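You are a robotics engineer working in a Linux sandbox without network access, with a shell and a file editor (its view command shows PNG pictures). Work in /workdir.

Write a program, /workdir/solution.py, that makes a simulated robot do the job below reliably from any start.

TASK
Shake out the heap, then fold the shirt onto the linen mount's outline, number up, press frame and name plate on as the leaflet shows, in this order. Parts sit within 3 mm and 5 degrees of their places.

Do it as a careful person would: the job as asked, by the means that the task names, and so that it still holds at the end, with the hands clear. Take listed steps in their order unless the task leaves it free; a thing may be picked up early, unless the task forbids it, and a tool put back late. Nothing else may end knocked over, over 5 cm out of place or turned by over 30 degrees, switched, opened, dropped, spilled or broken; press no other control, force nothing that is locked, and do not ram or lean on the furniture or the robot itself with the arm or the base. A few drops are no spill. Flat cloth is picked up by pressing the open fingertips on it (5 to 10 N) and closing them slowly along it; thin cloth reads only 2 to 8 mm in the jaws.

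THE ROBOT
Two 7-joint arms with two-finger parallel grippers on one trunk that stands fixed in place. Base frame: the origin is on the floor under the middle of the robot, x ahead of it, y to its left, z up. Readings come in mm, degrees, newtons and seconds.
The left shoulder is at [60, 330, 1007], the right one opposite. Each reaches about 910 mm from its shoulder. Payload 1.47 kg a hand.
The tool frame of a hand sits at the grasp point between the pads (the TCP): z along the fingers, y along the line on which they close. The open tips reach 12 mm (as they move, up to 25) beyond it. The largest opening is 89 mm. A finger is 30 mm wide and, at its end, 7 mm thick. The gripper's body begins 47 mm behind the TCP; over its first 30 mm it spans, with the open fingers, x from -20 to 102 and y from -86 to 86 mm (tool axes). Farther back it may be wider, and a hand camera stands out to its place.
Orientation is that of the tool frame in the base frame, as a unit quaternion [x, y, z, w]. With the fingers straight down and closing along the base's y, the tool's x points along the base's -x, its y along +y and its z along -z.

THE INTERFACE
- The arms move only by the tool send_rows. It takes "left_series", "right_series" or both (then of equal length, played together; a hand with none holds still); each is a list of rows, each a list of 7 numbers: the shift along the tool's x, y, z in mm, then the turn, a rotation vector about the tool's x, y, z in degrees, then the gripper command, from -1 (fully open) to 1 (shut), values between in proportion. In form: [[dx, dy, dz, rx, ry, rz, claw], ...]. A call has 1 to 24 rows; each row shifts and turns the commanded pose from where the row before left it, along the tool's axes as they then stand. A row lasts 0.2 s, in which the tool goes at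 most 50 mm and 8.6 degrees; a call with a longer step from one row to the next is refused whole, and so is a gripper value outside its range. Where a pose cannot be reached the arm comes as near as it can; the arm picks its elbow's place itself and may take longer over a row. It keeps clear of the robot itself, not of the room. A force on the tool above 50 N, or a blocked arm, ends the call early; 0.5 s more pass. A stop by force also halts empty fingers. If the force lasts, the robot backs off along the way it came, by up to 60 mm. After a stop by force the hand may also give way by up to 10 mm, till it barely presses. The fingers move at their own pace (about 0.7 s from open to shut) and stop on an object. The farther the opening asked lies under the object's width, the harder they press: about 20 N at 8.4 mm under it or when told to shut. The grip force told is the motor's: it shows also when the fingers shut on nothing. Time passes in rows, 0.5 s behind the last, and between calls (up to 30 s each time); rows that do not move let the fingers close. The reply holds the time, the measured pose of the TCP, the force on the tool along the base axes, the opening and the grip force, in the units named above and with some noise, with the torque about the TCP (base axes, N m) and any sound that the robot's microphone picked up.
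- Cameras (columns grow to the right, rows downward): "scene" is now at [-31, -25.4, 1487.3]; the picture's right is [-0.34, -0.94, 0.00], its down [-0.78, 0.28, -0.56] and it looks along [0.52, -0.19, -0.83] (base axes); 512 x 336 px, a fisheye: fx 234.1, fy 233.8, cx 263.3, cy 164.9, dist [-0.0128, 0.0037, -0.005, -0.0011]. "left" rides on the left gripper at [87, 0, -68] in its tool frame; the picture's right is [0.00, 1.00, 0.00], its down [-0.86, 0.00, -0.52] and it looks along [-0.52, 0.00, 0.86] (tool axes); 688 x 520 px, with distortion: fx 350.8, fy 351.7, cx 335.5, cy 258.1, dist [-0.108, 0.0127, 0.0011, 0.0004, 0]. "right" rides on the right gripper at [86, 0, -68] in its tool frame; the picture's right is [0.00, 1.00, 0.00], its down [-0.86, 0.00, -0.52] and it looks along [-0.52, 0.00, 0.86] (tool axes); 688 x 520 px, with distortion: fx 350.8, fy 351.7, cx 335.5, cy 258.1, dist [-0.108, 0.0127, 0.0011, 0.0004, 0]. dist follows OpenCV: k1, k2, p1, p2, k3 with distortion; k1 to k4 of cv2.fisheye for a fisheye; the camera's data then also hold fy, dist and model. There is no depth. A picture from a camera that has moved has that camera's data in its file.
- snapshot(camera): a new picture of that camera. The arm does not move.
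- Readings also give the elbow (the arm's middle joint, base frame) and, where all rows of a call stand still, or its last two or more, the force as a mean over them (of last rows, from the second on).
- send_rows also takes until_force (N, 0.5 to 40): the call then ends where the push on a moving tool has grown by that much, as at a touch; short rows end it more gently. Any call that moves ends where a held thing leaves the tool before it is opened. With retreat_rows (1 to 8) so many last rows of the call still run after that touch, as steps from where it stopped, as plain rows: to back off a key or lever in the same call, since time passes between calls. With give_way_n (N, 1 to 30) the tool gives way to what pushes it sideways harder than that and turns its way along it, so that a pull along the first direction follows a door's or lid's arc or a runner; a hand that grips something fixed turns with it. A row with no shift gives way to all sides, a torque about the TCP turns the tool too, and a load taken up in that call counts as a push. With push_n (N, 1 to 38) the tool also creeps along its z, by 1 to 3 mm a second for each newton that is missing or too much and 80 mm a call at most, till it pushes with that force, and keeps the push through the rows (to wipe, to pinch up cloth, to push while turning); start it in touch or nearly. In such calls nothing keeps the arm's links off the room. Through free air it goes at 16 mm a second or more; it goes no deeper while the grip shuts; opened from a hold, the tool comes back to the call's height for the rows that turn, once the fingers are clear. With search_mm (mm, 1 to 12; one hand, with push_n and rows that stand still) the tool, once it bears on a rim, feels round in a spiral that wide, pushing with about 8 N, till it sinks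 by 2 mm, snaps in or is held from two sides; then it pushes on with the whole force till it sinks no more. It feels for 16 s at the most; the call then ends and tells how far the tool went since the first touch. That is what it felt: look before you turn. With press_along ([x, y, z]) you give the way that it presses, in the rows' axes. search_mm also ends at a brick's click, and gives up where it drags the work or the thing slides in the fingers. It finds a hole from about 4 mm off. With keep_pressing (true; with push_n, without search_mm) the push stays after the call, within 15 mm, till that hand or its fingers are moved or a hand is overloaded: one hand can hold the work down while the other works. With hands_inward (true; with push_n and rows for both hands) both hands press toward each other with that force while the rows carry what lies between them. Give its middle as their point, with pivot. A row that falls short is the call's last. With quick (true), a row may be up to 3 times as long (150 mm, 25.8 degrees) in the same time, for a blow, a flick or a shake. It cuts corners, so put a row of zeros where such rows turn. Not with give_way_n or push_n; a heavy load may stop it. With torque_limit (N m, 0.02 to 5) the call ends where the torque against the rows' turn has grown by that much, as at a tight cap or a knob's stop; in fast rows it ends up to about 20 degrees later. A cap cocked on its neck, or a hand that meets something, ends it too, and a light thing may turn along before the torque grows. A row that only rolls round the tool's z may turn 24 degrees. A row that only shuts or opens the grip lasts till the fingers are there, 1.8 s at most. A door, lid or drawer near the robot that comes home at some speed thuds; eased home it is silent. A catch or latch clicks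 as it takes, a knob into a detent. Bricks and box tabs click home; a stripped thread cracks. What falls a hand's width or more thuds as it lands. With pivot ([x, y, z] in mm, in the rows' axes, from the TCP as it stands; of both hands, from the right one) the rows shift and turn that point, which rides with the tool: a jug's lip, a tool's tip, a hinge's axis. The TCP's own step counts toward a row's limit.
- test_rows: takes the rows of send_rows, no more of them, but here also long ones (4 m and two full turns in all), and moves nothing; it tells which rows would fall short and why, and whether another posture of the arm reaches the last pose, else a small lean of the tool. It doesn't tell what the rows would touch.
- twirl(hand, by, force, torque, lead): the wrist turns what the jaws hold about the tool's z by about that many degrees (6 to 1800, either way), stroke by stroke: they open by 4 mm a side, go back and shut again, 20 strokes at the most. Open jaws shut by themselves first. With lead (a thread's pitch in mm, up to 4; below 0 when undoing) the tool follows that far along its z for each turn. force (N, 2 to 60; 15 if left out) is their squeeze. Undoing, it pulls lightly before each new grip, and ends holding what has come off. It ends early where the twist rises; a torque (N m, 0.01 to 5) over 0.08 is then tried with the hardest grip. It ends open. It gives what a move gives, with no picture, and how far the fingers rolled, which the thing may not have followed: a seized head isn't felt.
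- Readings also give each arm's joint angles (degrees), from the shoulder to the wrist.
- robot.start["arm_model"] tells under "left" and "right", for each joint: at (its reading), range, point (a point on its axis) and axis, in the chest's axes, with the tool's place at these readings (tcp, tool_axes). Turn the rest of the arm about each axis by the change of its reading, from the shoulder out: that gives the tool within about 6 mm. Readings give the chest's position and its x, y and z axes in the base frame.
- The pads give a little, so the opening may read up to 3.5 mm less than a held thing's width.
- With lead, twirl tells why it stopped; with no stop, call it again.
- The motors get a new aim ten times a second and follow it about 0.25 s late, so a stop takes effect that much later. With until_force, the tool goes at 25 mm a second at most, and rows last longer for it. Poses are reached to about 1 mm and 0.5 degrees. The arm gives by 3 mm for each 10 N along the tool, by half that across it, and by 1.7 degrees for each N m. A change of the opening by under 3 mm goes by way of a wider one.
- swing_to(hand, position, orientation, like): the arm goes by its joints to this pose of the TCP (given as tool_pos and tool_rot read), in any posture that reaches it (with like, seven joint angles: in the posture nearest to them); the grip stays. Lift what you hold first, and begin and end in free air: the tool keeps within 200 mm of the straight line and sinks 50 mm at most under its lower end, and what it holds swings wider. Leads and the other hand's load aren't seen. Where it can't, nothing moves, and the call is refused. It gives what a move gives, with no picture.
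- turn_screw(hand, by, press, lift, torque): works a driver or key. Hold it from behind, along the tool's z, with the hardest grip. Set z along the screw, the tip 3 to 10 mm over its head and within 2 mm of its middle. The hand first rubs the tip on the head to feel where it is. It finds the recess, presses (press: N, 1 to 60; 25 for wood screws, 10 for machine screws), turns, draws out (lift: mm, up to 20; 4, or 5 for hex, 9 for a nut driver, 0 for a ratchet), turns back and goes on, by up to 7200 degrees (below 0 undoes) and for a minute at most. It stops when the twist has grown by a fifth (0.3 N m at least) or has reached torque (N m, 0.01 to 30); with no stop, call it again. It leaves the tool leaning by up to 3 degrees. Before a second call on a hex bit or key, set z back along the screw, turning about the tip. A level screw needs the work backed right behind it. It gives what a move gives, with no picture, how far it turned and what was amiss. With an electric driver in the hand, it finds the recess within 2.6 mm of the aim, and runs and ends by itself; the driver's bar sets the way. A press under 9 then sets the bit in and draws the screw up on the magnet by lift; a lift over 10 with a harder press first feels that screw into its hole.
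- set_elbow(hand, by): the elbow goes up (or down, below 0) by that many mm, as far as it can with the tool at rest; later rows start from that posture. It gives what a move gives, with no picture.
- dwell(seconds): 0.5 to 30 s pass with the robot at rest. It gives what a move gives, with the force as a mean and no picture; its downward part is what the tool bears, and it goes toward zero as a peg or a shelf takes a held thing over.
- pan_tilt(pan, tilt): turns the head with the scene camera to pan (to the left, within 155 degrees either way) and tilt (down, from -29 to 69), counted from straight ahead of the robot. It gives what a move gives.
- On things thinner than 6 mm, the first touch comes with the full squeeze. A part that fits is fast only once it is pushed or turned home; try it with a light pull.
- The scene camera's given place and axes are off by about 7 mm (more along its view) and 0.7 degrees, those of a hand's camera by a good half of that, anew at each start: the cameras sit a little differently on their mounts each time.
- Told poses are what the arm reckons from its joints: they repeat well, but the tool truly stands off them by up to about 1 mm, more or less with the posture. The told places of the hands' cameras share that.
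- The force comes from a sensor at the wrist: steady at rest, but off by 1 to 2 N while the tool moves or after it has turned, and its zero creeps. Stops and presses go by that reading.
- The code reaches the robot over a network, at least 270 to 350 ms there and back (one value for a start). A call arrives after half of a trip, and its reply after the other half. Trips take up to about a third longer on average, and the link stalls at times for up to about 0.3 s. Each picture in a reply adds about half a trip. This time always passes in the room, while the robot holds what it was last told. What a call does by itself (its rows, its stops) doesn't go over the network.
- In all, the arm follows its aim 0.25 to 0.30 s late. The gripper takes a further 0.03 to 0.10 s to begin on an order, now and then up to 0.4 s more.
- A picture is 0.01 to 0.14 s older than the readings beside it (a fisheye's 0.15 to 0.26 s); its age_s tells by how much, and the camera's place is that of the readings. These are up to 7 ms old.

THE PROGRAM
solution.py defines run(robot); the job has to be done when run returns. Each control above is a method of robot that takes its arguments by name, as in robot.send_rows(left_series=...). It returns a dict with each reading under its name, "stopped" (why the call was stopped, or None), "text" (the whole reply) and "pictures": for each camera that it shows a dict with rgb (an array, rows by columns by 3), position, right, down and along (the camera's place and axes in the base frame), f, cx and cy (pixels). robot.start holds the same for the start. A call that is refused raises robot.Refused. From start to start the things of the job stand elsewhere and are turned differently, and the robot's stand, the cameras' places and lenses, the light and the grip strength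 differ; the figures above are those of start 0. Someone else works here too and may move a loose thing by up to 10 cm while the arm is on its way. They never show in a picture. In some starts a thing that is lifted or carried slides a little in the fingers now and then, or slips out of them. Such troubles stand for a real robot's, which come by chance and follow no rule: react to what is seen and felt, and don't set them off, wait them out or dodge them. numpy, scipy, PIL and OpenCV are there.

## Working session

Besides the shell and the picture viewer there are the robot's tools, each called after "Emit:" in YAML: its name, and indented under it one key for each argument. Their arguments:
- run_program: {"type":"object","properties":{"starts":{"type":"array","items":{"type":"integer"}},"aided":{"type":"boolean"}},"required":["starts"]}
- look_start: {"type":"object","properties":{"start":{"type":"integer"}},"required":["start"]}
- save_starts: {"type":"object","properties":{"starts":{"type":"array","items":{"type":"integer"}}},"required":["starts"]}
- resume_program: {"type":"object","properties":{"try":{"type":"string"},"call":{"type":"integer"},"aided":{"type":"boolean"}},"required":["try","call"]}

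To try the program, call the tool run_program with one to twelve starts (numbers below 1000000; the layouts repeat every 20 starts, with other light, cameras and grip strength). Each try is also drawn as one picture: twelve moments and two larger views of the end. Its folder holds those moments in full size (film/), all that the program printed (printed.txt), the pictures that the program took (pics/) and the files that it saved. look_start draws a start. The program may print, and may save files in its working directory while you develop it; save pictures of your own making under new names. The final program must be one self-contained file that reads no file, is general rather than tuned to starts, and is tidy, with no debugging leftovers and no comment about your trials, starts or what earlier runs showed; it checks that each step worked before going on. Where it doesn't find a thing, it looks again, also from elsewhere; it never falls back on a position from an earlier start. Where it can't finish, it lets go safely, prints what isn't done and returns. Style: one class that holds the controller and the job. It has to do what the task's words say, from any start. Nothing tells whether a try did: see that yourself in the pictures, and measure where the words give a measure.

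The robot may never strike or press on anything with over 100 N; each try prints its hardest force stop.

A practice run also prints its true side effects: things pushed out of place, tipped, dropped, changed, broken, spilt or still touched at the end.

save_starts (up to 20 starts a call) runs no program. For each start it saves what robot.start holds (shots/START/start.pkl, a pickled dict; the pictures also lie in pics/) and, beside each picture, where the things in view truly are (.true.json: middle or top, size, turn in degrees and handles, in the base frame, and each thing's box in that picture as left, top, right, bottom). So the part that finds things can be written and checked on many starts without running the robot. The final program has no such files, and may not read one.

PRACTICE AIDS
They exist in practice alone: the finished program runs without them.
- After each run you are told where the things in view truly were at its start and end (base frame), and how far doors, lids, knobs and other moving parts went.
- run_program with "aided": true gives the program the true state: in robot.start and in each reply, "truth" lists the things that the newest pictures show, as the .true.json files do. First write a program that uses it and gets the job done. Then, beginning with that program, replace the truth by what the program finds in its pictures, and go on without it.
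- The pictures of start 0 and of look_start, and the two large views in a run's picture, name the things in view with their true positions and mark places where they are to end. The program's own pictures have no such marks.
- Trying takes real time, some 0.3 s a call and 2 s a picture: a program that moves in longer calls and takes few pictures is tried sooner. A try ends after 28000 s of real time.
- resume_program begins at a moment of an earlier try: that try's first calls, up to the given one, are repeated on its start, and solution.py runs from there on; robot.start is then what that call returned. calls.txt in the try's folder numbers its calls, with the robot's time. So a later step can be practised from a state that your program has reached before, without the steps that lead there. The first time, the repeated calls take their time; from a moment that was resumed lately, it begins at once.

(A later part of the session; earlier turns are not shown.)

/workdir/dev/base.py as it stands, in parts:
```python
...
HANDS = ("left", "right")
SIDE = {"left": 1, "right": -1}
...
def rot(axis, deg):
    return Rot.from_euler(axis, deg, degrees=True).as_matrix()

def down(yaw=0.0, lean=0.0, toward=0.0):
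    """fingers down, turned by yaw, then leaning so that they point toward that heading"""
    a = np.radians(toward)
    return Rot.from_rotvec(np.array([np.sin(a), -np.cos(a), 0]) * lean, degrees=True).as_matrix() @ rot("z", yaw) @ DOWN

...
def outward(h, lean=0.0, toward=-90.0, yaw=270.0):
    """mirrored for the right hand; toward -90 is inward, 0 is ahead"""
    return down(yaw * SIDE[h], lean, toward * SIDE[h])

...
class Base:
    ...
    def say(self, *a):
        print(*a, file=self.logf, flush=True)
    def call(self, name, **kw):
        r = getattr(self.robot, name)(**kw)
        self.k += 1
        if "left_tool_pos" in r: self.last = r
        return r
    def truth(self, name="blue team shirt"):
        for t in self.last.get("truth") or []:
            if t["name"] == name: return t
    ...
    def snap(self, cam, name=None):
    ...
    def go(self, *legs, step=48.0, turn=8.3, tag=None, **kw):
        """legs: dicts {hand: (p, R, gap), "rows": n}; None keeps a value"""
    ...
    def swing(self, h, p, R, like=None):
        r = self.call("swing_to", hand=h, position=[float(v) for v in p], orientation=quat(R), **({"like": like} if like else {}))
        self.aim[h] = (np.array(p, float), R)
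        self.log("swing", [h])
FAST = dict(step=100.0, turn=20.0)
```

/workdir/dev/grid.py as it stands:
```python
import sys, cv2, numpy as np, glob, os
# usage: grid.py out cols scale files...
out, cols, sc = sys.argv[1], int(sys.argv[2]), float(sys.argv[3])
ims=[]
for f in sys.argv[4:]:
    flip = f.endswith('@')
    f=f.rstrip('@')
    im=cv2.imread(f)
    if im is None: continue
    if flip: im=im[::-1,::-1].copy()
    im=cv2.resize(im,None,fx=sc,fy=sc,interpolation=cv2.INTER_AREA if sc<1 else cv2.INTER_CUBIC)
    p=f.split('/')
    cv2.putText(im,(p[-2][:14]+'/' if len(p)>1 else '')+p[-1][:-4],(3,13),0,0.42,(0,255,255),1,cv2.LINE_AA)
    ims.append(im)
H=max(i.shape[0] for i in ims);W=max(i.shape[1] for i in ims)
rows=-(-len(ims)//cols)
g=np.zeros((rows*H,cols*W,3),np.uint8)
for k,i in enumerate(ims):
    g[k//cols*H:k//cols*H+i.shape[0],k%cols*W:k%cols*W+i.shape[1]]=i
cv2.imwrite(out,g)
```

View /tmp/a.png

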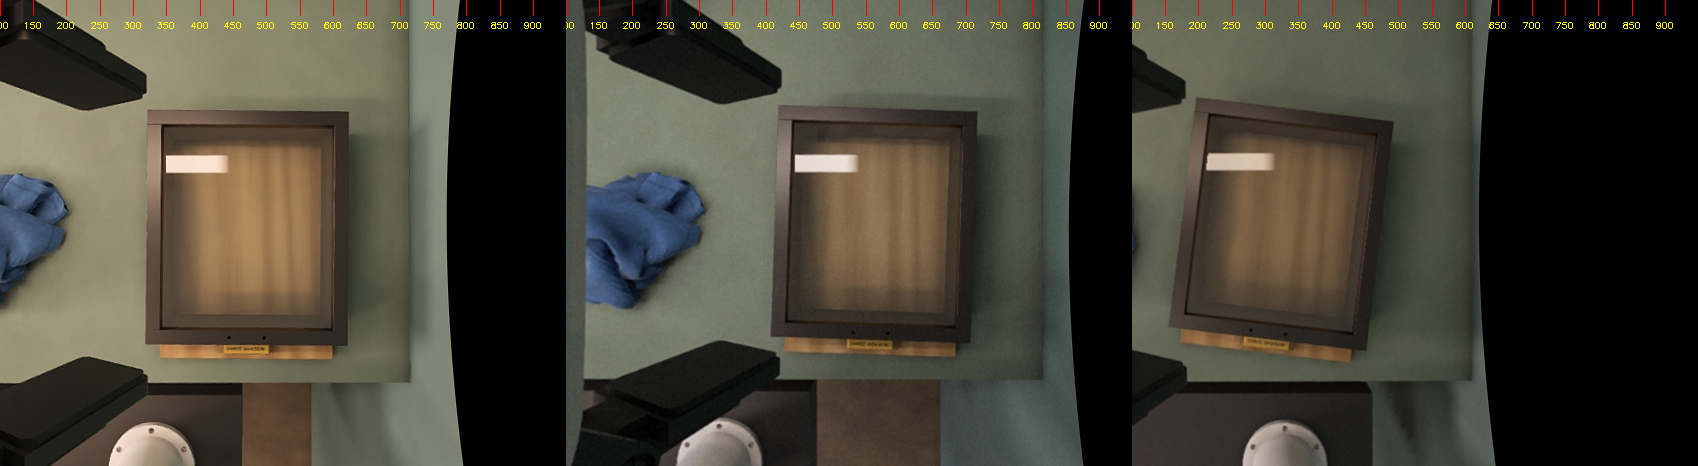

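```bash
cd /workdir; cat > dev/e6.py <<'E'
PARK = {h: ([400, 330 * SIDE[h], 1150], outward(h)) for h in HANDS}
def run(robot):
    b = Base(robot)
    for h in HANDS: b.swing(h, *PARK[h], like=[10, -20, 0, 110, 0, 90, 95])
    b.call("pan_tilt", pan=-8, tilt=52)
    b.snap("scene", "start")
    F = b.truth("glazed box frame"); M = b.truth("linen mount"); N = b.truth("name plate")
    b.say(F, M, N)
    fc = np.array(F["centre"]) * [1, 1, 0]; Rf = rot("z", F["yaw"] + 90); mc = np.array(M["centre"]) * [1, 1, 0]
    mode, off = {16: ("rim", (0, 0)), 9: ("rim", (2, 0)), 11: ("rim", (0, 3.5)), 7: ("hug", (0, 0)), 5: ("hug", (2, 0)), 36: ("hug", (0, 2))}[b.sid]
    if mode == "rim":
        G = {h: (np.array([0, 117 * SIDE[h], 837.0]), down(180)) for h in HANDS}
    else:
        G = {"left": (np.array([0, 126 + 25, 812.0]), outward("left", 40)), "right": (np.array([0, -126 - 18.4, 818.0]), outward("right", 10, -90, 90))}
    def at(c, R, dz=0, out=0, gap=None):
        return {h: (c + R @ (G[h][0] + Y * SIDE[h] * out) + Z * dz, R @ G[h][1], gap) for h in HANDS}
    b.go({h: ([400, 330 * SIDE[h] - 120, 1100], down(180)) for h in HANDS} | FAST, tag="mid")
    tgt = mc + [*off, 0]; I = np.eye(3)
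    if mode == "rim":
        b.go(at(fc, Rf, 100, 0, 45) | FAST, at(fc, Rf, 20), at(fc, Rf) | dict(step=10), tag="astride")
        b.go(at(fc, Rf, gap=0), tag="grip")
        b.go(at(fc, Rf, 10) | dict(step=5), at(fc, Rf, 110) | dict(step=20), dict(rows=3), tag="lift")
        b.snap("scene", "lift"); b.say(b.truth("glazed box frame"))
        b.go(at(tgt, I, 110) | dict(step=40), at(tgt, I, 30) | dict(step=20), dict(rows=3), tag="over")
        b.snap("scene", "over"); b.snap("left", "over"); b.say(b.truth("glazed box frame"))
        b.go(at(tgt, I, -10) | dict(step=3), until_force=6, tag="touch")
        b.say(b.truth("glazed box frame"))
        b.go(at(tgt, I, gap=45) and {h: (None, None, 45) for h in HANDS}, tag="open")
    else:
        b.go(at(fc, Rf, 100, 12, 60) | FAST, at(fc, Rf, 0, 12), at(fc, Rf, 0, 4), tag="beside")
        b.go({h: () for h in HANDS} | dict(rows=8), push_n=15, hands_inward=True, tag="hug")
        b.snap("scene", "hug")
        G = {h: (Rf.T @ (b.aim[h][0] - fc), G[h][1]) for h in HANDS}; b.say(G)
        b.go(at(fc, Rf, 10) | dict(step=5), at(fc, Rf, 110) | dict(step=20), dict(rows=3), push_n=15, hands_inward=True, tag="lift")
        b.snap("scene", "lift"); b.say(b.truth("glazed box frame"))
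        b.go(at(tgt, I, 110) | dict(step=45), at(tgt, I, 30) | dict(step=25), dict(rows=2), push_n=15, hands_inward=True, tag="over")
        b.snap("scene", "over"); b.snap("left", "over"); b.say(b.truth("glazed box frame"))
        b.go(at(tgt, I, 8) | dict(step=3), dict(rows=3), push_n=15, hands_inward=True, tag="touch")
        b.say(b.truth("glazed box frame"))
        b.go({h: (b.aim[h][0] + Y * SIDE[h] * 15,) for h in HANDS}, tag="open")
    b.say(b.truth("glazed box frame"))
    b.go({h: (b.aim[h][0] + Z * 80,) for h in HANDS})
    b.snap("scene", "set"); b.snap("left", "set"); b.say(b.truth("glazed box frame"))
    P = {h: mc + [0, 117 * SIDE[h], 0] for h in HANDS}
    b.go({h: (P[h] + Z * 920, outward(h), 0) for h in HANDS} | FAST, {h: (P[h] + Z * 872,) for h in HANDS})
    for f in (5, 12, 20, 30):
        b.go({h: () for h in HANDS} | dict(rows=5), push_n=f, tag=f"press{f}")
        b.say(b.truth("glazed box frame"))
        if "click" in b.last["text"]: break
    b.go({h: (P[h] + Z * 950,) for h in HANDS}, PARK | FAST)
    b.snap("scene", "pressed"); F = b.truth("glazed box frame"); N = b.truth("name plate"); b.say(F, N, b.truth("box frame board"))
    h = "right"
    nc = np.array(N["centre"]) * [1, 1, 0]; Rn = rot("z", N["yaw"] + 90) @ outward(h)
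    b.go({h: (nc + Z * 900, Rn, 89)} | FAST, tag="plate"); b.snap(h, "plate")
    b.go({h: (nc + Z * 810, Rn, 89)} | FAST); b.snap(h, "plate")
    b.go({h: (nc + Z * 794, Rn, 0)}, dict(rows=3))
    b.go({h: (nc + Z * 770,), "step": 3}, until_force=3, tag="platetop")
    b.go({h: (nc + Z * 796, None, 36), "rows": 3})
    b.go({h: (nc + Z * 765,), "step": 3}, until_force=3, tag="beside")
    b.go({h: (nc + Z * 783,)}, {h: (None, None, 0)}, dict(rows=4), tag="grip"); b.snap(h, "grip")
    b.go({h: (nc + Z * 800,), "step": 8}, {h: (nc + Z * 920,)}, tag="lift"); b.snap(h, "lifted"); b.say(b.truth("name plate"))
    seat = np.array(F["centre"]) * [1, 1, 0] + rot("z", F["yaw"] + 90) @ [-137, 0, 0]; top = F["foot_top_z"][1]
    b.go({h: ([330, -200, 930],)} | FAST, {h: (seat + Z * 930, rot("z", F["yaw"] + 90) @ outward(h))} | FAST, {h: (seat + Z * (top + 45),)}, tag="overseat")
    b.snap(h, "seat"); b.say(b.truth("name plate"))
    b.go({h: (seat + Z * (top + 36),)})
    b.go({h: (), "rows": 3}, push_n=15, search_mm=4, tag="search"); b.say(b.truth("name plate"))
    b.go({h: (None, None, 30)}, {h: (b.aim[h][0] + Z * 25,)}, {h: (None, None, 0), "rows": 3}); b.snap(h, "in"); b.say(b.truth("name plate"))
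    for f in (8, 20):
        b.go({h: (), "rows": 5}, push_n=f, tag=f"press{f}"); b.say(b.truth("name plate"))
    b.go({h: (b.aim[h][0] + Z * 90, None, 89)}); b.snap(h, "end"); b.say(b.last["truth"])
E
cat dev/base.py dev/e6.py > solution.py
```

```text
(no output)
```

Emit:
run_program:
  starts: [16,9,11,7,5,36]
  aided: true

```text
start 16: the program ran to its end; ended at 85 s after 46 calls; force stops 0; side effects: none; picture: runs/007_start16/film.png
truly, at the start (base frame, mm): blue team shirt middle [381.0, -18.0, 770.0], its own corners (two of the hem, then the upper outer ends) [[451.0, -11.0, 742.0], [397.0, -17.0, 741.0], [345.0, 83.0, 741.0], [441.0, -94.0, 741.0]], the middle of its top edge [296.0, 8.0, 744.0], 20% lying open; glazed box frame middle [421.0, -324.0, 787.0], turned -97.0 degrees; name plate middle [248.0, -303.0, 757.0], turned -97.0 degrees; box frame board middle [390.0, -321.0, 748.0], turned -97.0 degrees; linen mount middle [380.0, 349.0, 759.0], turned -90.0 degrees; mounting pad middle [380.0, 349.0, 749.0], turned -90.0 degrees; shirt leaflet middle [889.0, -31.0, 873.0], turned -91.0 degrees
truly, at the end (base frame, mm): blue team shirt middle [381.0, -18.0, 770.0], its own corners (two of the hem, then the upper outer ends) [[451.0, -11.0, 742.0], [397.0, -17.0, 741.0], [345.0, 83.0, 741.0], [441.0, -94.0, 741.0]], the middle of its top edge [296.0, 8.0, 744.0], 20% lying open; glazed box frame middle [380.0, 350.0, 796.0], turned -90.0 degrees; name plate middle [248.0, -303.0, 757.0], turned -97.0 degrees; box frame board middle [390.0, -321.0, 748.0], turned -97.0 degrees; linen mount middle [380.0, 350.0, 759.0], turned -90.0 degrees; mounting pad middle [380.0, 349.0, 749.0], turned -90.0 degrees

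start 9: the program ran to its end; ended at 15 s after 6 calls; force stops 0; side effects: none; picture: runs/007_start9/film.png
truly, at the start (base frame, mm): blue team shirt middle [382.0, -118.0, 770.0], its own corners (two of the hem, then the upper outer ends) [[452.0, -111.0, 742.0], [397.0, -117.0, 741.0], [345.0, -17.0, 741.0], [441.0, -194.0, 741.0]], the middle of its top edge [296.0, -92.0, 744.0], 20% lying open; glazed box frame middle [420.0, -423.0, 787.0], turned -82.0 degrees; name plate middle [248.0, -446.0, 757.0], turned -82.0 degrees; linen mount middle [380.0, 249.0, 759.0], turned -90.0 degrees; mounting pad middle [380.0, 249.0, 749.0], turned -90.0 degrees
truly, at the end (base frame, mm): blue team shirt middle [382.0, -118.0, 770.0], its own corners (two of the hem, then the upper outer ends) [[452.0, -111.0, 742.0], [397.0, -117.0, 741.0], [345.0, -17.0, 741.0], [441.0, -194.0, 741.0]], the middle of its top edge [296.0, -92.0, 744.0], 20% lying open; glazed box frame middle [420.0, -423.0, 787.0], turned -82.0 degrees; name plate middle [248.0, -446.0, 757.0], turned -82.0 degrees; box frame board middle [390.0, -427.0, 748.0], turned -82.0 degrees

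start 11: the program ran to its end; ended at 15 s after 6 calls; force stops 0; side effects: none; picture: runs/007_start11/film.png
truly, at the start (base frame, mm): blue team shirt middle [382.0, -118.0, 770.0], its own corners (two of the hem, then the upper outer ends) [[452.0, -111.0, 742.0], [397.0, -117.0, 741.0], [345.0, -17.0, 741.0], [441.0, -194.0, 741.0]], the middle of its top edge [296.0, -92.0, 744.0], 20% lying open; glazed box frame middle [407.0, -440.0, 787.0], turned -97.0 degrees; name plate middle [234.0, -419.0, 757.0], turned -97.0 degrees; linen mount middle [380.0, 249.0, 759.0], turned -90.0 degrees; mounting pad middle [380.0, 249.0, 749.0], turned -90.0 degrees
truly, at the end (base frame, mm): blue team shirt middle [382.0, -118.0, 770.0], its own corners (two of the hem, then the upper outer ends) [[452.0, -111.0, 742.0], [397.0, -117.0, 741.0], [345.0, -17.0, 741.0], [441.0, -194.0, 741.0]], the middle of its top edge [296.0, -92.0, 744.0], 20% lying open; glazed box frame middle [407.0, -440.0, 787.0], turned -97.0 degrees; name plate middle [234.0, -419.0, 757.0], turned -97.0 degrees; box frame board middle [376.0, -436.0, 748.0], turned -97.0 degrees

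start 7: the program ran to its end; ended at 130 s after 56 calls; force stops 4, the hardest at 75 N; side effects: none; picture: runs/007_start7/film.png
truly, at the start (base frame, mm): blue team shirt middle [398.0, -193.0, 770.0], its own corners (two of the hem, then the upper outer ends) [[329.0, -201.0, 742.0], [383.0, -195.0, 741.0], [435.0, -295.0, 741.0], [339.0, -118.0, 741.0]], the middle of its top edge [484.0, -220.0, 744.0], 20% lying open; glazed box frame middle [416.0, -560.0, 787.0], turned -92.0 degrees; name plate middle [242.0, -554.0, 757.0], turned -92.0 degrees; linen mount middle [380.0, 149.0, 759.0], turned -90.0 degrees; mounting pad middle [380.0, 149.0, 749.0], turned -90.0 degrees; box frame board middle [385.0, -559.0, 748.0], turned -92.0 degrees
truly, at the end (base frame, mm): blue team shirt middle [430.0, -59.0, 769.0], its own corners (two of the hem, then the upper outer ends) [[353.0, -85.0, 742.0], [421.0, -67.0, 746.0], [482.0, -132.0, 742.0], [359.0, -17.0, 741.0]], the middle of its top edge [520.0, -98.0, 744.0], 18% lying open; glazed box frame middle [437.0, -459.0, 785.0], turned -97.0 degrees; name plate middle [237.0, -554.0, 757.0], turned -92.0 degrees; box frame board middle [380.0, -560.0, 748.0], turned -92.0 degrees; linen mount middle [380.0, 149.0, 759.0], turned -90.0 degrees; mounting pad middle [380.0, 149.0, 749.0], turned -90.0 degrees

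start 5: the program ran to its end; ended at 135 s after 55 calls; force stops 1, the hardest at 50 N; side effects: none; picture: runs/007_start5/film.png
truly, at the start (base frame, mm): blue team shirt middle [399.0, -193.0, 770.0], its own corners (two of the hem, then the upper outer ends) [[329.0, -201.0, 742.0], [383.0, -195.0, 741.0], [435.0, -295.0, 741.0], [339.0, -118.0, 741.0]], the middle of its top edge [484.0, -219.0, 744.0], 20% lying open; glazed box frame middle [414.0, -541.0, 787.0], turned -80.0 degrees; name plate middle [243.0, -570.0, 757.0], turned -80.0 degrees; linen mount middle [380.0, 149.0, 759.0], turned -90.0 degrees; mounting pad middle [380.0, 149.0, 749.0], turned -90.0 degrees
truly, at the end (base frame, mm): blue team shirt middle [399.0, -193.0, 770.0], its own corners (two of the hem, then the upper outer ends) [[329.0, -201.0, 742.0], [383.0, -195.0, 741.0], [435.0, -295.0, 741.0], [339.0, -118.0, 741.0]], the middle of its top edge [484.0, -219.0, 744.0], 20% lying open; glazed box frame middle [370.0, -489.0, 787.0], turned -81.0 degrees; name plate middle [220.0, -573.0, 757.0], turned -81.0 degrees; box frame board middle [360.0, -550.0, 748.0], turned -81.0 degrees; linen mount middle [380.0, 149.0, 759.0], turned -90.0 degrees; mounting pad middle [380.0, 149.0, 749.0], turned -90.0 degrees

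start 36: the program crashed; ended at 83 s after 31 calls; force stops 0; side effects: none; picture: runs/007_start36/film.png
truly, at the start (base frame, mm): blue team shirt middle [381.0, -18.0, 770.0], its own corners (two of the hem, then the upper outer ends) [[451.0, -11.0, 742.0], [397.0, -17.0, 741.0], [345.0, 83.0, 741.0], [441.0, -94.0, 741.0]], the middle of its top edge [296.0, 8.0, 744.0], 20% lying open; glazed box frame middle [421.0, -324.0, 787.0], turned -97.0 degrees; name plate middle [248.0, -303.0, 757.0], turned -97.0 degrees; box frame board middle [390.0, -321.0, 748.0], turned -97.0 degrees; linen mount middle [380.0, 349.0, 759.0], turned -90.0 degrees; mounting pad middle [380.0, 349.0, 749.0], turned -90.0 degrees
truly, at the end (base frame, mm): blue team shirt middle [379.0, -16.0, 763.0], its own corners (two of the hem, then the upper outer ends) [[452.0, -10.0, 742.0], [395.0, -17.0, 741.0], [344.0, 83.0, 741.0], [441.0, -94.0, 741.0]], the middle of its top edge [292.0, 8.0, 744.0], 20% lying open; glazed box frame middle [367.0, -76.0, 786.0], turned -94.0 degrees; name plate middle [248.0, -303.0, 757.0], turned -97.0 degrees; linen mount middle [380.0, 349.0, 759.0], turned -90.0 degrees; mounting pad middle [380.0, 349.0, 749.0], turned -90.0 degrees; box frame board middle [390.0, -321.0, 748.0], turned -97.0 degrees
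Traceback (most recent call last):
  File "solution.py", line 169, in run
    nc = np.array(N["centre"]) * [1, 1, 0]; Rn = rot("z", N["yaw"] + 90) @ outward(h)
                  ~^^^^^^^^^^
TypeError: 'NoneType' object is not subscriptable
```

```bash
cd /workdir; grep -v "pic p" runs/007_start16/log.txt | cut -c1-330 | tail -n +5; tail -12 runs/007_start9/log.txt | cut -c1-400
```

```text
{'name': 'glazed box frame', 'centre': [421.0, -324.0, 787.0], 'size': [252.0, 292.0, 72.0], 'yaw': -97.0, 'tilt': 0, 'foot_top_z': [751.0, 823.0]} {'name': 'linen mount', 'centre': [380.0, 349.0, 759.0], 'size': [252.0, 292.0, 15.0], 'yaw': -90.0, 'tilt': 0, 'foot_top_z': [752.0, 767.0]} {'name': 'name plate', 'centre': [248.0,
#5 mid t=15.1 real=22 stop=None
     l [400, 211, 1100] e[-0.2, 0.6, -0.3] F[-1.4, 0.0, 0.2] g88.7/0 q[26, -23, -5, 117, -2, 85, 22]
     r [400, -450, 1100] e[-0.2, 0.4, 0.4] F[0.2, 0.3, 0.6] g88.7/0 q[17, -26, -28, 117, -12, 87, -8]
#6 astride t=17.8 real=26 stop=None
     l [436, -208, 838] e[0.2, -0.2, 0.9] F[-0.8, -0.7, -0.1] g45.3/0 q[47, 45, 12, 74, -10, 62, 53]
     r [406, -441, 837] e[-0.5, -0.7, 0.4] F[0.0, -0.2, 0.2] g45.3/0 q[17, -9, -36, 149, -8, 39, -5]
#7 grip t=19.2 real=29 stop=None
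     l [435, -208, 837] e[-0.2, -0.2, -0.2] F[-1.6, -2.2, -0.1] g18.0/28 q[47, 45, 12, 74, -10, 62, 53]
     r [406, -440, 838] e[-0.4, -0.3, 0.6] F[0.0, 1.6, 0.1] g18.0/28 q[17, -9, -35, 149, -8, 39, -4]
#8 lift t=22.1 real=36 stop=None
     l [435, -208, 947] e[-0.2, 0.4, -0.4] F[-1.1, -0.5, -2.3] g18.0/28 q[48, 40, 13, 64, -8, 77, 52]
     r [407, -440, 947] e[0.2, 0.5, 0.0] F[-0.6, -0.2, -2.7] g18.0/28 q[17, -23, -32, 139, -13, 61, 0]
{'name': 'glazed box frame', 'centre': [421.0, -324.0, 897.0], 'size': [252.0, 292.0, 72.0], 'yaw': -97.0, 'tilt': 0, 'foot_top_z': [860.0, 933.0]}
#10 over t=28.3 real=51 stop=None
     l [380, 466, 867] e[-0.1, 0.2, 0.4] F[-0.7, -0.6, -2.3] g18.0/28 q[7, -17, -31, 150, -12, 45, -14]
     r [379, 232, 867] e[-0.7, 0.1, -0.3] F[-0.7, 0.2, -2.4] g18.0/28 q[54, 41, 8, 76, -6, 64, 64]
{'name': 'glazed box frame', 'centre': [380.0, 349.0, 817.0], 'size': [252.0, 292.0, 72.0], 'yaw': -90.0, 'tilt': 0, 'foot_top_z': [780.0, 854.0]}
#13 touch t=32.1 real=63 stop=stopped in row 10 (left hand): the force on the tool changed by as much as was asked; the commanded pose now lies on the row's line, as far along as the tool got
     l [380, 466, 846] e[0.2, 0.2, 19.2] F[0.2, 0.0, -2.3] g18.0/27 q[8, -14, -32, 151, -11, 41, -15]
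     r [380, 232, 847] e[-0.5, 0.4, 19.7] F[-0.6, -0.3, -0.4] g18.0/28 q[55, 42, 8, 78, -6, 61, 64]
     heard: snap | stopped in row 10 (left hand): the force on the tool changed by as much as was asked; the commanded pose now lies on the row's line, as far along as the tool got
{'name': 'glazed box frame', 'centre': [380.0, 349.0, 796.0], 'size': [252.0, 292.0, 72.0], 'yaw': -90.0, 'tilt': 0, 'foot_top_z': [760.0, 832.0]}
#14 open t=33.6 real=65 stop=None
     l [380, 466, 846] e[0.1, 0.1, 0.0] F[0.3, -0.2, 0.1] g45.0/0 q[8, -14, -32, 151, -11, 41, -15]
     r [380, 232, 847] e[0.0, 0.0, 0.0] F[-0.3, -0.4, -0.2] g45.0/0 q[55, 42, 8, 78, -6, 61, 64]
{'name': 'glazed box frame', 'centre': [380.0, 349.0, 796.0], 'size': [252.0, 292.0, 72.0], 'yaw': -90.0, 'tilt': 0, 'foot_top_z': [760.0, 832.0]}
{'name': 'glazed box frame', 'centre': [380.0, 349.0, 796.0], 'size': [252.0, 292.0, 72.0], 'yaw': -90.0, 'tilt': 0, 'foot_top_z': [760.0, 832.0]}
#19 press5 t=40.0 real=78 stop=None
     l [379, 466, 862] e[-0.6, -0.5, -10.1] F[0.7, 0.0, -0.1] g0.0/23 q[-10, -14, -13, 151, -5, 44, 71]
     r [381, 231, 859] e[-0.7, -1.7, -17.0] F[-0.1, 0.0, 0.1] g0.0/22 q[65, 41, -6, 76, 5, 63, 148]
{'name': 'glazed box frame', 'centre': [380.0, 349.0, 796.0], 'size': [252.0, 292.0, 72.0], 'yaw': -90.0, 'tilt': 0, 'foot_top_z': [760.0, 832.0]}
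#20 press12 t=41.8 real=81 stop=None
     l [380, 466, 856] e[0.9, 0.5, -5.6] F[-3.7, -1.3, 11.2] g0.0/22 q[-10, -13, -13, 151, -4, 42, 70]
     r [381, 232, 856] e[0.5, 0.6, -2.8] F[-3.3, -5.9, 13.1] g0.0/22 q[65, 41, -6, 77, 5, 62, 148]
{'name': 'glazed box frame', 'centre': [380.0, 349.0, 796.0], 'size': [252.0, 292.0, 72.0], 'yaw': -90.0, 'tilt': 0, 'foot_top_z': [760.0, 832.0]}
#21 press20 t=43.7 real=87 stop=None
     l [380, 466, 856] e[0.2, 0.2, 0.0] F[-5.5, -3.0, 18.7] g0.0/22 q[-10, -13, -13, 151, -4, 42, 70]
     r [382, 232, 856] e[0.2, 0.2, 0.0] F[-4.3, -9.5, 20.8] g0.0/22 q[65, 41, -7, 77, 5, 62, 148]
{'name': 'glazed box frame', 'centre': [380.0, 350.0, 796.0], 'size': [252.0, 292.0, 72.0], 'yaw': -90.0, 'tilt': 0, 'foot_top_z': [760.0, 832.0]}
#22 press30 t=45.5 real=90 stop=None
     l [380, 466, 856] e[0.0, 0.1, -0.1] F[-10.0, -2.2, 29.4] g0.0/22 q[-10, -13, -13, 151, -4, 42, 70]
     r [381, 232, 856] e[-0.1, 0.1, -0.1] F[-6.5, -11.9, 29.9] g0.0/22 q[65, 41, -7, 77, 5, 62, 148]
{'name': 'glazed box frame', 'centre': [380.0, 350.0, 796.0], 'size': [252.0, 292.0, 72.0], 'yaw': -90.0, 'tilt': 0, 'foot_top_z': [760.0, 832.0]}
{'name': 'glazed box frame', 'centre': [380.0, 350.0, 796.0], 'size': [252.0, 292.0, 72.0], 'yaw': -90.0, 'tilt': 0, 'foot_top_z': [760.0, 832.0]} {'name': 'name plate', 'centre': [248.0, -303.0, 757.0], 'size': [66.0, 16.0, 12.0], 'yaw': -97.0, 'tilt': 0, 'foot_top_z': [751.0, 763.0]} {'name': 'box frame board', 'centre': [390.
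#25 plate t=51.5 real=98 stop=None
     r [247, -304, 901] e[-0.9, -1.5, 0.7] F[-0.3, 0.1, 0.1] g88.7/0 q[31, -66, -22, 171, -21, 75, 124]
#30 platetop t=57.7 real=108 stop=stopped in row 5 (right hand): the force on the tool changed by as much as was asked; the commanded pose now lies on the row's line, as far along as the tool got
     r [248, -304, 787] e[-0.4, -1.3, 17.3] F[-0.2, -0.6, 1.5] g0.0/23 q[41, -53, -56, 180, -56, 53, 138]
     stopped in row 5 (right hand): the force on the tool changed by as much as was asked; the commanded pose now lies on the row's line, as far along as the tool got
#32 beside t=61.9 real=113 stop=stopped in row 9 (right hand): the force on the tool changed by as much as was asked; the commanded pose now lies on the row's line, as far along as the tool got
     r [247, -304, 775] e[-0.7, -0.6, 10.3] F[-0.2, 0.3, 0.6] g36.0/0 q[44, -51, -62, 180, -62, 51, 142]
     stopped in row 9 (right hand): the force on the tool changed by as much as was asked; the commanded pose now lies on the row's line, as far along as the tool got
#33 grip t=64.8 real=117 stop=None
     r [248, -303, 783] e[0.3, 0.3, -0.1] F[0.2, 0.0, -0.1] g16.1/27 q[44, -54, -60, 180, -60, 54, 141]
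     the right forearm leant on something, up to 32 N
#35 lift t=67.0 real=121 stop=stopped in row 3 (right hand): the arm was blocked (forearm on something outside); the commanded pose is now the measured one
     r [248, -303, 787] e[-0.3, 0.2, -133.1] F[-0.1, 0.2, -0.6] g16.1/27 q[43, -55, -59, 180, -58, 55, 140]
     the right forearm leant on something, up to 59 N | hardest press of base, trunk or arm so far: 59 N | stops so far: 1 | stopped in row 3 (right hand): the arm was blocked (forearm on something outside); the commanded pose is now the measured one
{'name': 'name plate', 'centre': [248.0, -303.0, 761.0], 'size': [66.0, 16.0, 12.0], 'yaw': -97.0, 'tilt': 0, 'foot_top_z': [755.0, 767.0]}
#37 overseat t=70.1 real=127 stop=stopped in row 2 (right hand): the arm was blocked (forearm on something outside); the commanded pose is now the measured one
     r [248, -303, 788] e[5.3, -653.3, -89.2] F[-0.1, 0.2, -0.6] g16.1/28 q[43, -55, -58, 180, -57, 55, 141]
     the right forearm leant on something, up to 60 N | hardest press of base, trunk or arm so far: 60 N | stops so far: 2 | stopped in row 2 (right hand): the arm was blocked (forearm on something outside); the commanded pose is now the measured one
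{'name': 'name plate', 'centre': [248.0, -304.0, 762.0], 'size': [66.0, 16.0, 12.0], 'yaw': -99.0, 'tilt': 0, 'foot_top_z': [757.0, 768.0]}
#40 search t=76.5 real=141 stop=stopped in row 3 (right hand): it sank and bears again, or is held from two sides; the commanded pose is now the measured one
     r [248, -303, 783] e[-0.6, -1.2, -6.0] F[-0.2, -0.1, 1.8] g16.1/28 q[43, -52, -59, 180, -58, 52, 140]
     the right tool went since the first touch: [-0.7, -1.2, -5.8] | the right forearm leant on something, up to 28 N | hardest press of base, trunk or arm so far: 60 N | stops so far: 3 | stopped in row 3 (right hand): it sank and bears again, or is held from two sides; the commanded pose is now the measured one
{'name': 'name plate', 'centre': [248.0, -303.0, 757.0], 'size': [66.0, 16.0, 12.0], 'yaw': -98.0, 'tilt': 0, 'foot_top_z': [751.0, 763.0]}
{'name': 'name plate', 'centre': [248.0, -303.0, 757.0], 'size': [66.0, 16.0, 12.0], 'yaw': -98.0, 'tilt': 0, 'foot_top_z': [751.0, 763.0]}
#43 press8 t=80.5 real=147 stop=None
     r [248, -303, 787] e[0.7, 0.2, -9.1] F[-3.5, 0.1, 13.5] g0.0/22 q[42, -53, -57, 180, -56, 53, 140]
     the right forearm leant on something, up to 14 N | hardest press of base, trunk or arm so far: 60 N | stops so far: 4
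{'name': 'name plate', 'centre': [248.0, -303.0, 757.0], 'size': [66.0, 16.0, 12.0], 'yaw': -98.0, 'tilt': 0, 'foot_top_z': [751.0, 763.0]}
#44 press20 t=82.4 real=149 stop=None
     r [248, -303, 787] e[0.1, 0.1, -0.1] F[-5.9, 0.4, 20.6] g0.0/22 q[42, -53, -57, 180, -56, 53, 140]
     hardest press of base, trunk or arm so far: 60 N | stops so far: 4
{'name': 'name plate', 'centre': [248.0, -303.0, 757.0], 'size': [66.0, 16.0, 12.0], 'yaw': -98.0, 'tilt': 0, 'foot_top_z': [751.0, 763.0]}
[{'name': 'blue team shirt', 'centre': [381.0, -18.0, 770.0], 'corners': [[285.0, 25.0, 742.0], [395.0, -107.0, 749.0], [489.0, -20.0, 751.0], [341.0, 95.0, 748.0]], 'top_z': 838.0, 'own_corners': [[451.0, -11.0, 742.0], [397.0, -17.0, 741.0], [345.0, 83.0, 741.0], [441.0, -94.0, 741.0]], 'lies_open': 0.2, 'neck': [296.0, 8.0, 7
{'name': 'glazed box frame', 'centre': [420.0, -423.0, 787.0], 'size': [252.0, 292.0, 72.0], 'yaw': -82.0, 'tilt': 0, 'foot_top_z': [751.0, 823.0]} {'name': 'linen mount', 'centre': [380.0, 249.0, 759.0], 'size': [252.0, 292.0, 15.0], 'yaw': -90.0, 'tilt': 0, 'foot_top_z': [752.0, 767.0]} {'name': 'name plate', 'centre': [248.0, -446.0, 757.0], 'size': [66.0, 16.0, 12.0], 'yaw': -82.0, 'tilt': 0, 
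#5 mid t=12.1 real=18 stop=None
     l [400, 210, 1100] e[0.4, -0.2, -0.2] F[-2.2, -3.0, -3.0] g88.7/0 q[25, -22, -4, 117, -2, 85, 21]
     r [400, -450, 1100] e[0.0, 0.3, 0.3] F[0.9, -4.8, 0.6] g88.7/0 q[19, -26, -29, 116, -12, 87, -7]
#6 astride t=15.2 real=22 stop=None
     l [403, -278, 945] e[-1.0, 29.3, 108.4] F[-2.1, -3.0, -3.1] g44.9/0 q[59, 65, 11, 20, -10, 95, 70]
     r [436, -539, 937] e[-0.5, -0.0, 99.9] F[0.6, -4.7, 0.5] g45.2/0 q[19, -8, -46, 128, -7, 58, -32]
     left hand out of reach, approached as far as the arm can: row 6 (row 6: the arm is stretched; short by 31.0 mm and 0.0 degrees)
#6 ABORT t=15.2 real=22 stop=None
     l [403, -278, 945] e[-1.0, 29.3, 108.4] F[-2.1, -3.0, -3.1] g44.9/0 q[59, 65, 11, 20, -10, 95, 70]
     r [436, -539, 937] e[-0.5, -0.0, 99.9] F[0.6, -4.7, 0.5] g45.2/0 q[19, -8, -46, 128, -7, 58, -32]
     left hand out of reach, approached as far as the arm can: row 6 (row 6: the arm is stretched; short by 31.0 mm and 0.0 degrees)
```

```bash
cd /workdir; grep -v "pic p" runs/007_start36/log.txt | cut -c1-300 | sed -n 9,34p; grep -v "pic p" runs/007_start7/log.txt | cut -c1-300 | sed -n 9,30p
```

```text
#6 beside t=18.0 real=31 stop=None
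     l [440, -170, 811] e[0.5, 0.4, -0.6] F[-0.2, -0.2, -1.2] g60.1/0 q[36, 32, 13, 108, 62, 27, 74]
     r [403, -471, 818] e[-0.2, 0.5, 0.3] F[-1.2, 1.9, 1.4] g60.1/0 q[60, -21, -88, 145, -18, 41, -96]
#7 hug t=20.4 real=42 stop=None
     l [444, -173, 811] e[3.6, -3.0, -0.8] F[-0.5, 15.7, 1.8] g61.6/3 q[37, 33, 12, 107, 61, 27, 76]
     r [404, -466, 819] e[1.6, 5.1, 0.7] F[-4.3, -14.6, 0.4] g60.1/0 q[60, -20, -87, 146, -18, 40, -95]
{'left': (array([  3.95439143, 152.41801989, 811.2       ]), array([[ 2.36370251e-16,  1.00000000e+00,  3.93593894e-17],
       [ 7.66044443e-01, -1.55770390e-16, -6.42787610e-01],
       [-6.42787610e-01,  1.82086910e-16, -7.66044443e-01]])), 'right': (array([   0.95280913, -143.15090693,  818.7       ]), array([[-2.22974862e-16,  1.00000000e+00,  1.06328842e-17],
       [ 9.84807753e-01,  2.17740992e-16,  1.73648178e-01],
       [ 1.73648178e-01,  4.91905253e-17, -9.84807753e-01]]))}
#9 lift t=23.8 real=54 stop=None
     l [444, -173, 918] e[0.1, 0.0, -2.8] F[0.6, 15.5, -3.4] g61.2/2 q[39, 21, 8, 108, 51, 36, 90]
     r [404, -466, 928] e[0.0, -0.0, -0.9] F[-2.4, -13.8, -1.7] g60.1/0 q[41, -31, -62, 137, -20, 62, -90]
{'name': 'glazed box frame', 'centre': [423.0, -323.0, 895.0], 'size': [252.0, 292.0, 72.0], 'yaw': -98.0, 'tilt': 1, 'foot_top_z': [856.0, 934.0]}
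#11 over t=26.5 real=78 stop=stopped in row 7 (left hand): the held thing left the tool; the commanded pose is now the measured one
     l [421, 62, 919] e[37.1, -441.0, 77.5] F[-0.1, 6.1, -0.5] g60.1/0 q[23, -6, 0, 139, 56, 48, 68]
     r [392, -231, 931] e[11.1, -438.5, 82.2] F[-1.5, 7.3, 2.8] g60.1/0 q[49, -29, -36, 147, -8, 54, -65]
     stopped in row 7 (left hand): the held thing left the tool; the commanded pose is now the measured one
{'name': 'glazed box frame', 'centre': [367.0, -76.0, 786.0], 'size': [252.0, 292.0, 72.0], 'yaw': -94.0, 'tilt': 0, 'foot_top_z': [749.0, 823.0]}
#20 touch t=64.7 real=131 stop=None
     l [376, 386, 832] e[-7.7, -116.9, 12.6] F[11.9, 23.2, -3.9] g60.1/0 q[-6, 5, -28, 141, 41, 69, 31]
     r [390, 324, 827] e[9.1, 116.3, 0.7] F[-13.5, -21.5, 4.2] g60.1/0 q[67, 52, -9, 66, 16, 49, -39]
{'name': 'glazed box frame', 'centre': [367.0, -76.0, 786.0], 'size': [252.0, 292.0, 72.0], 'yaw': -94.0, 'tilt': 0, 'foot_top_z': [750.0, 823.0]}
#21 open t=66.5 real=132 stop=None
     l [371, 389, 830] e[-5.5, -12.1, -2.3] F[0.0, -0.4, -1.4] g60.1/0 q[-5, 2, -27, 144, 39, 65, 32]
#6 beside t=15.6 real=22 stop=None
     l [420, -405, 812] e[-1.0, 0.5, 0.3] F[-1.2, -1.3, 0.0] g60.1/0 q[57, 65, 8, 56, 30, 28, 123]
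     r [411, -708, 818] e[-0.2, 0.0, -0.2] F[-0.6, -0.4, 0.8] g60.1/0 q[79, -43, -119, 107, -34, 61, -114]
#7 hug t=18.0 real=28 stop=None
     l [424, -412, 812] e[2.2, -6.6, -0.4] F[-2.0, 14.5, 2.7] g61.1/4 q[58, 68, 7, 50, 29, 31, 125]
     r [408, -706, 819] e[-2.4, 2.7, 1.1] F[-0.2, -16.4, -1.7] g59.5/0 q[78, -42, -119, 109, -34, 60, -113]
{'left': (array([  2.41977492, 148.47489582, 811.6       ]), array([[ 2.36370251e-16,  1.00000000e+00,  3.93593894e-17],
       [ 7.66044443e-01, -1.55770390e-16, -6.42787610e-01],
       [-6.42787610e-01,  1.82086910e-16, -7.66044443e-01]])), 'right': (array([  -2.51400357, -145.77654059,  819.1       ]), array([[-2.22974862e-16,  1.00000000e+00,  1.06328842e-17],
       [ 9.84807753e-01,  2.17740992e-16,  1.73648178e-01],
       [ 1.73648178e-01,  4.91905253e-17, -9.84807753e-01]]))}
#9 lift t=21.5 real=35 stop=None
     l [423, -411, 917] e[-0.3, 0.5, -4.9] F[-2.3, 13.5, -2.7] g60.8/2 q[58, 59, 4, 50, 27, 40, 132]
     r [409, -706, 928] e[1.0, -0.2, -0.9] F[0.6, -15.1, -1.6] g60.1/0 q[73, -36, -108, 101, -27, 75, -117]
{'name': 'glazed box frame', 'centre': [416.0, -562.0, 894.0], 'size': [252.0, 292.0, 72.0], 'yaw': -92.0, 'tilt': 1, 'foot_top_z': [855.0, 933.0]}
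#11 over t=23.5 real=39 stop=stopped in row 4 (left hand): the held thing left the tool; the commanded pose is now the measured one
     l [418, -337, 920] e[35.1, -634.8, 78.2] F[-1.6, -0.4, 1.6] g60.1/0 q[52, 41, 9, 81, 34, 28, 120]
     r [408, -629, 932] e[30.6, -632.6, 82.8] F[1.0, 1.4, 3.8] g60.1/0 q[62, -28, -96, 115, -21, 69, -114]
     stopped in row 4 (left hand): the held thing left the tool; the commanded pose is now the measured one
{'name': 'glazed box frame', 'centre': [427.0, -519.0, 791.0], 'size': [252.0, 292.0, 72.0], 'yaw': -96.0, 'tilt': 2, 'foot_top_z': [751.0, 832.0]}
#23 touch t=76.9 real=108 stop=None
     l [381, 180, 813] e[-1.2, -117.3, -6.3] F[-0.6, 15.3, 1.2] g60.1/0 q[0, -1, 5, 153, 66, 48, 40]
```

```bash
cd /workdir; ls runs/007_start16 runs/007_start16/film; python3 dev/grid.py /tmp/a.png 3 0.9 runs/007_start16/p0{12,17,24,26,28,34,36}*.png runs/007_start16/film/*1[01]*.png
```

```text
runs/007_start16:
calls.txt
film
film.png
log.txt
p004_start_s.pkl
p004_start_s.png
p009_lift_s.pkl
p009_lift_s.png
p011_over_s.pkl
p011_over_s.png
p012_over_l.pkl
p012_over_l.png
p016_set_s.pkl
p016_set_s.png
p017_set_l.pkl
p017_set_l.png
p024_pressed_s.pkl
p024_pressed_s.png
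p026_plate_r.pkl
p026_plate_r.png
p028_plate_r.pkl
p028_plate_r.png
p034_grip_r.pkl
p034_grip_r.png
p036_lifted_r.pkl
p036_lifted_r.png
p038_seat_r.pkl
p038_seat_r.png
p042_in_r.pkl
p042_in_r.png
p046_end_r.pkl
p046_end_r.png
pics
printed.txt
solution.py

runs/007_start16/film:
00_0s.png
01_11s.png
02_13s.png
03_22s.png
04_29s.png
05_35s.png
06_42s.png
07_49s.png
08_56s.png
09_67s.png
10_76s.png
11_85s.png
```

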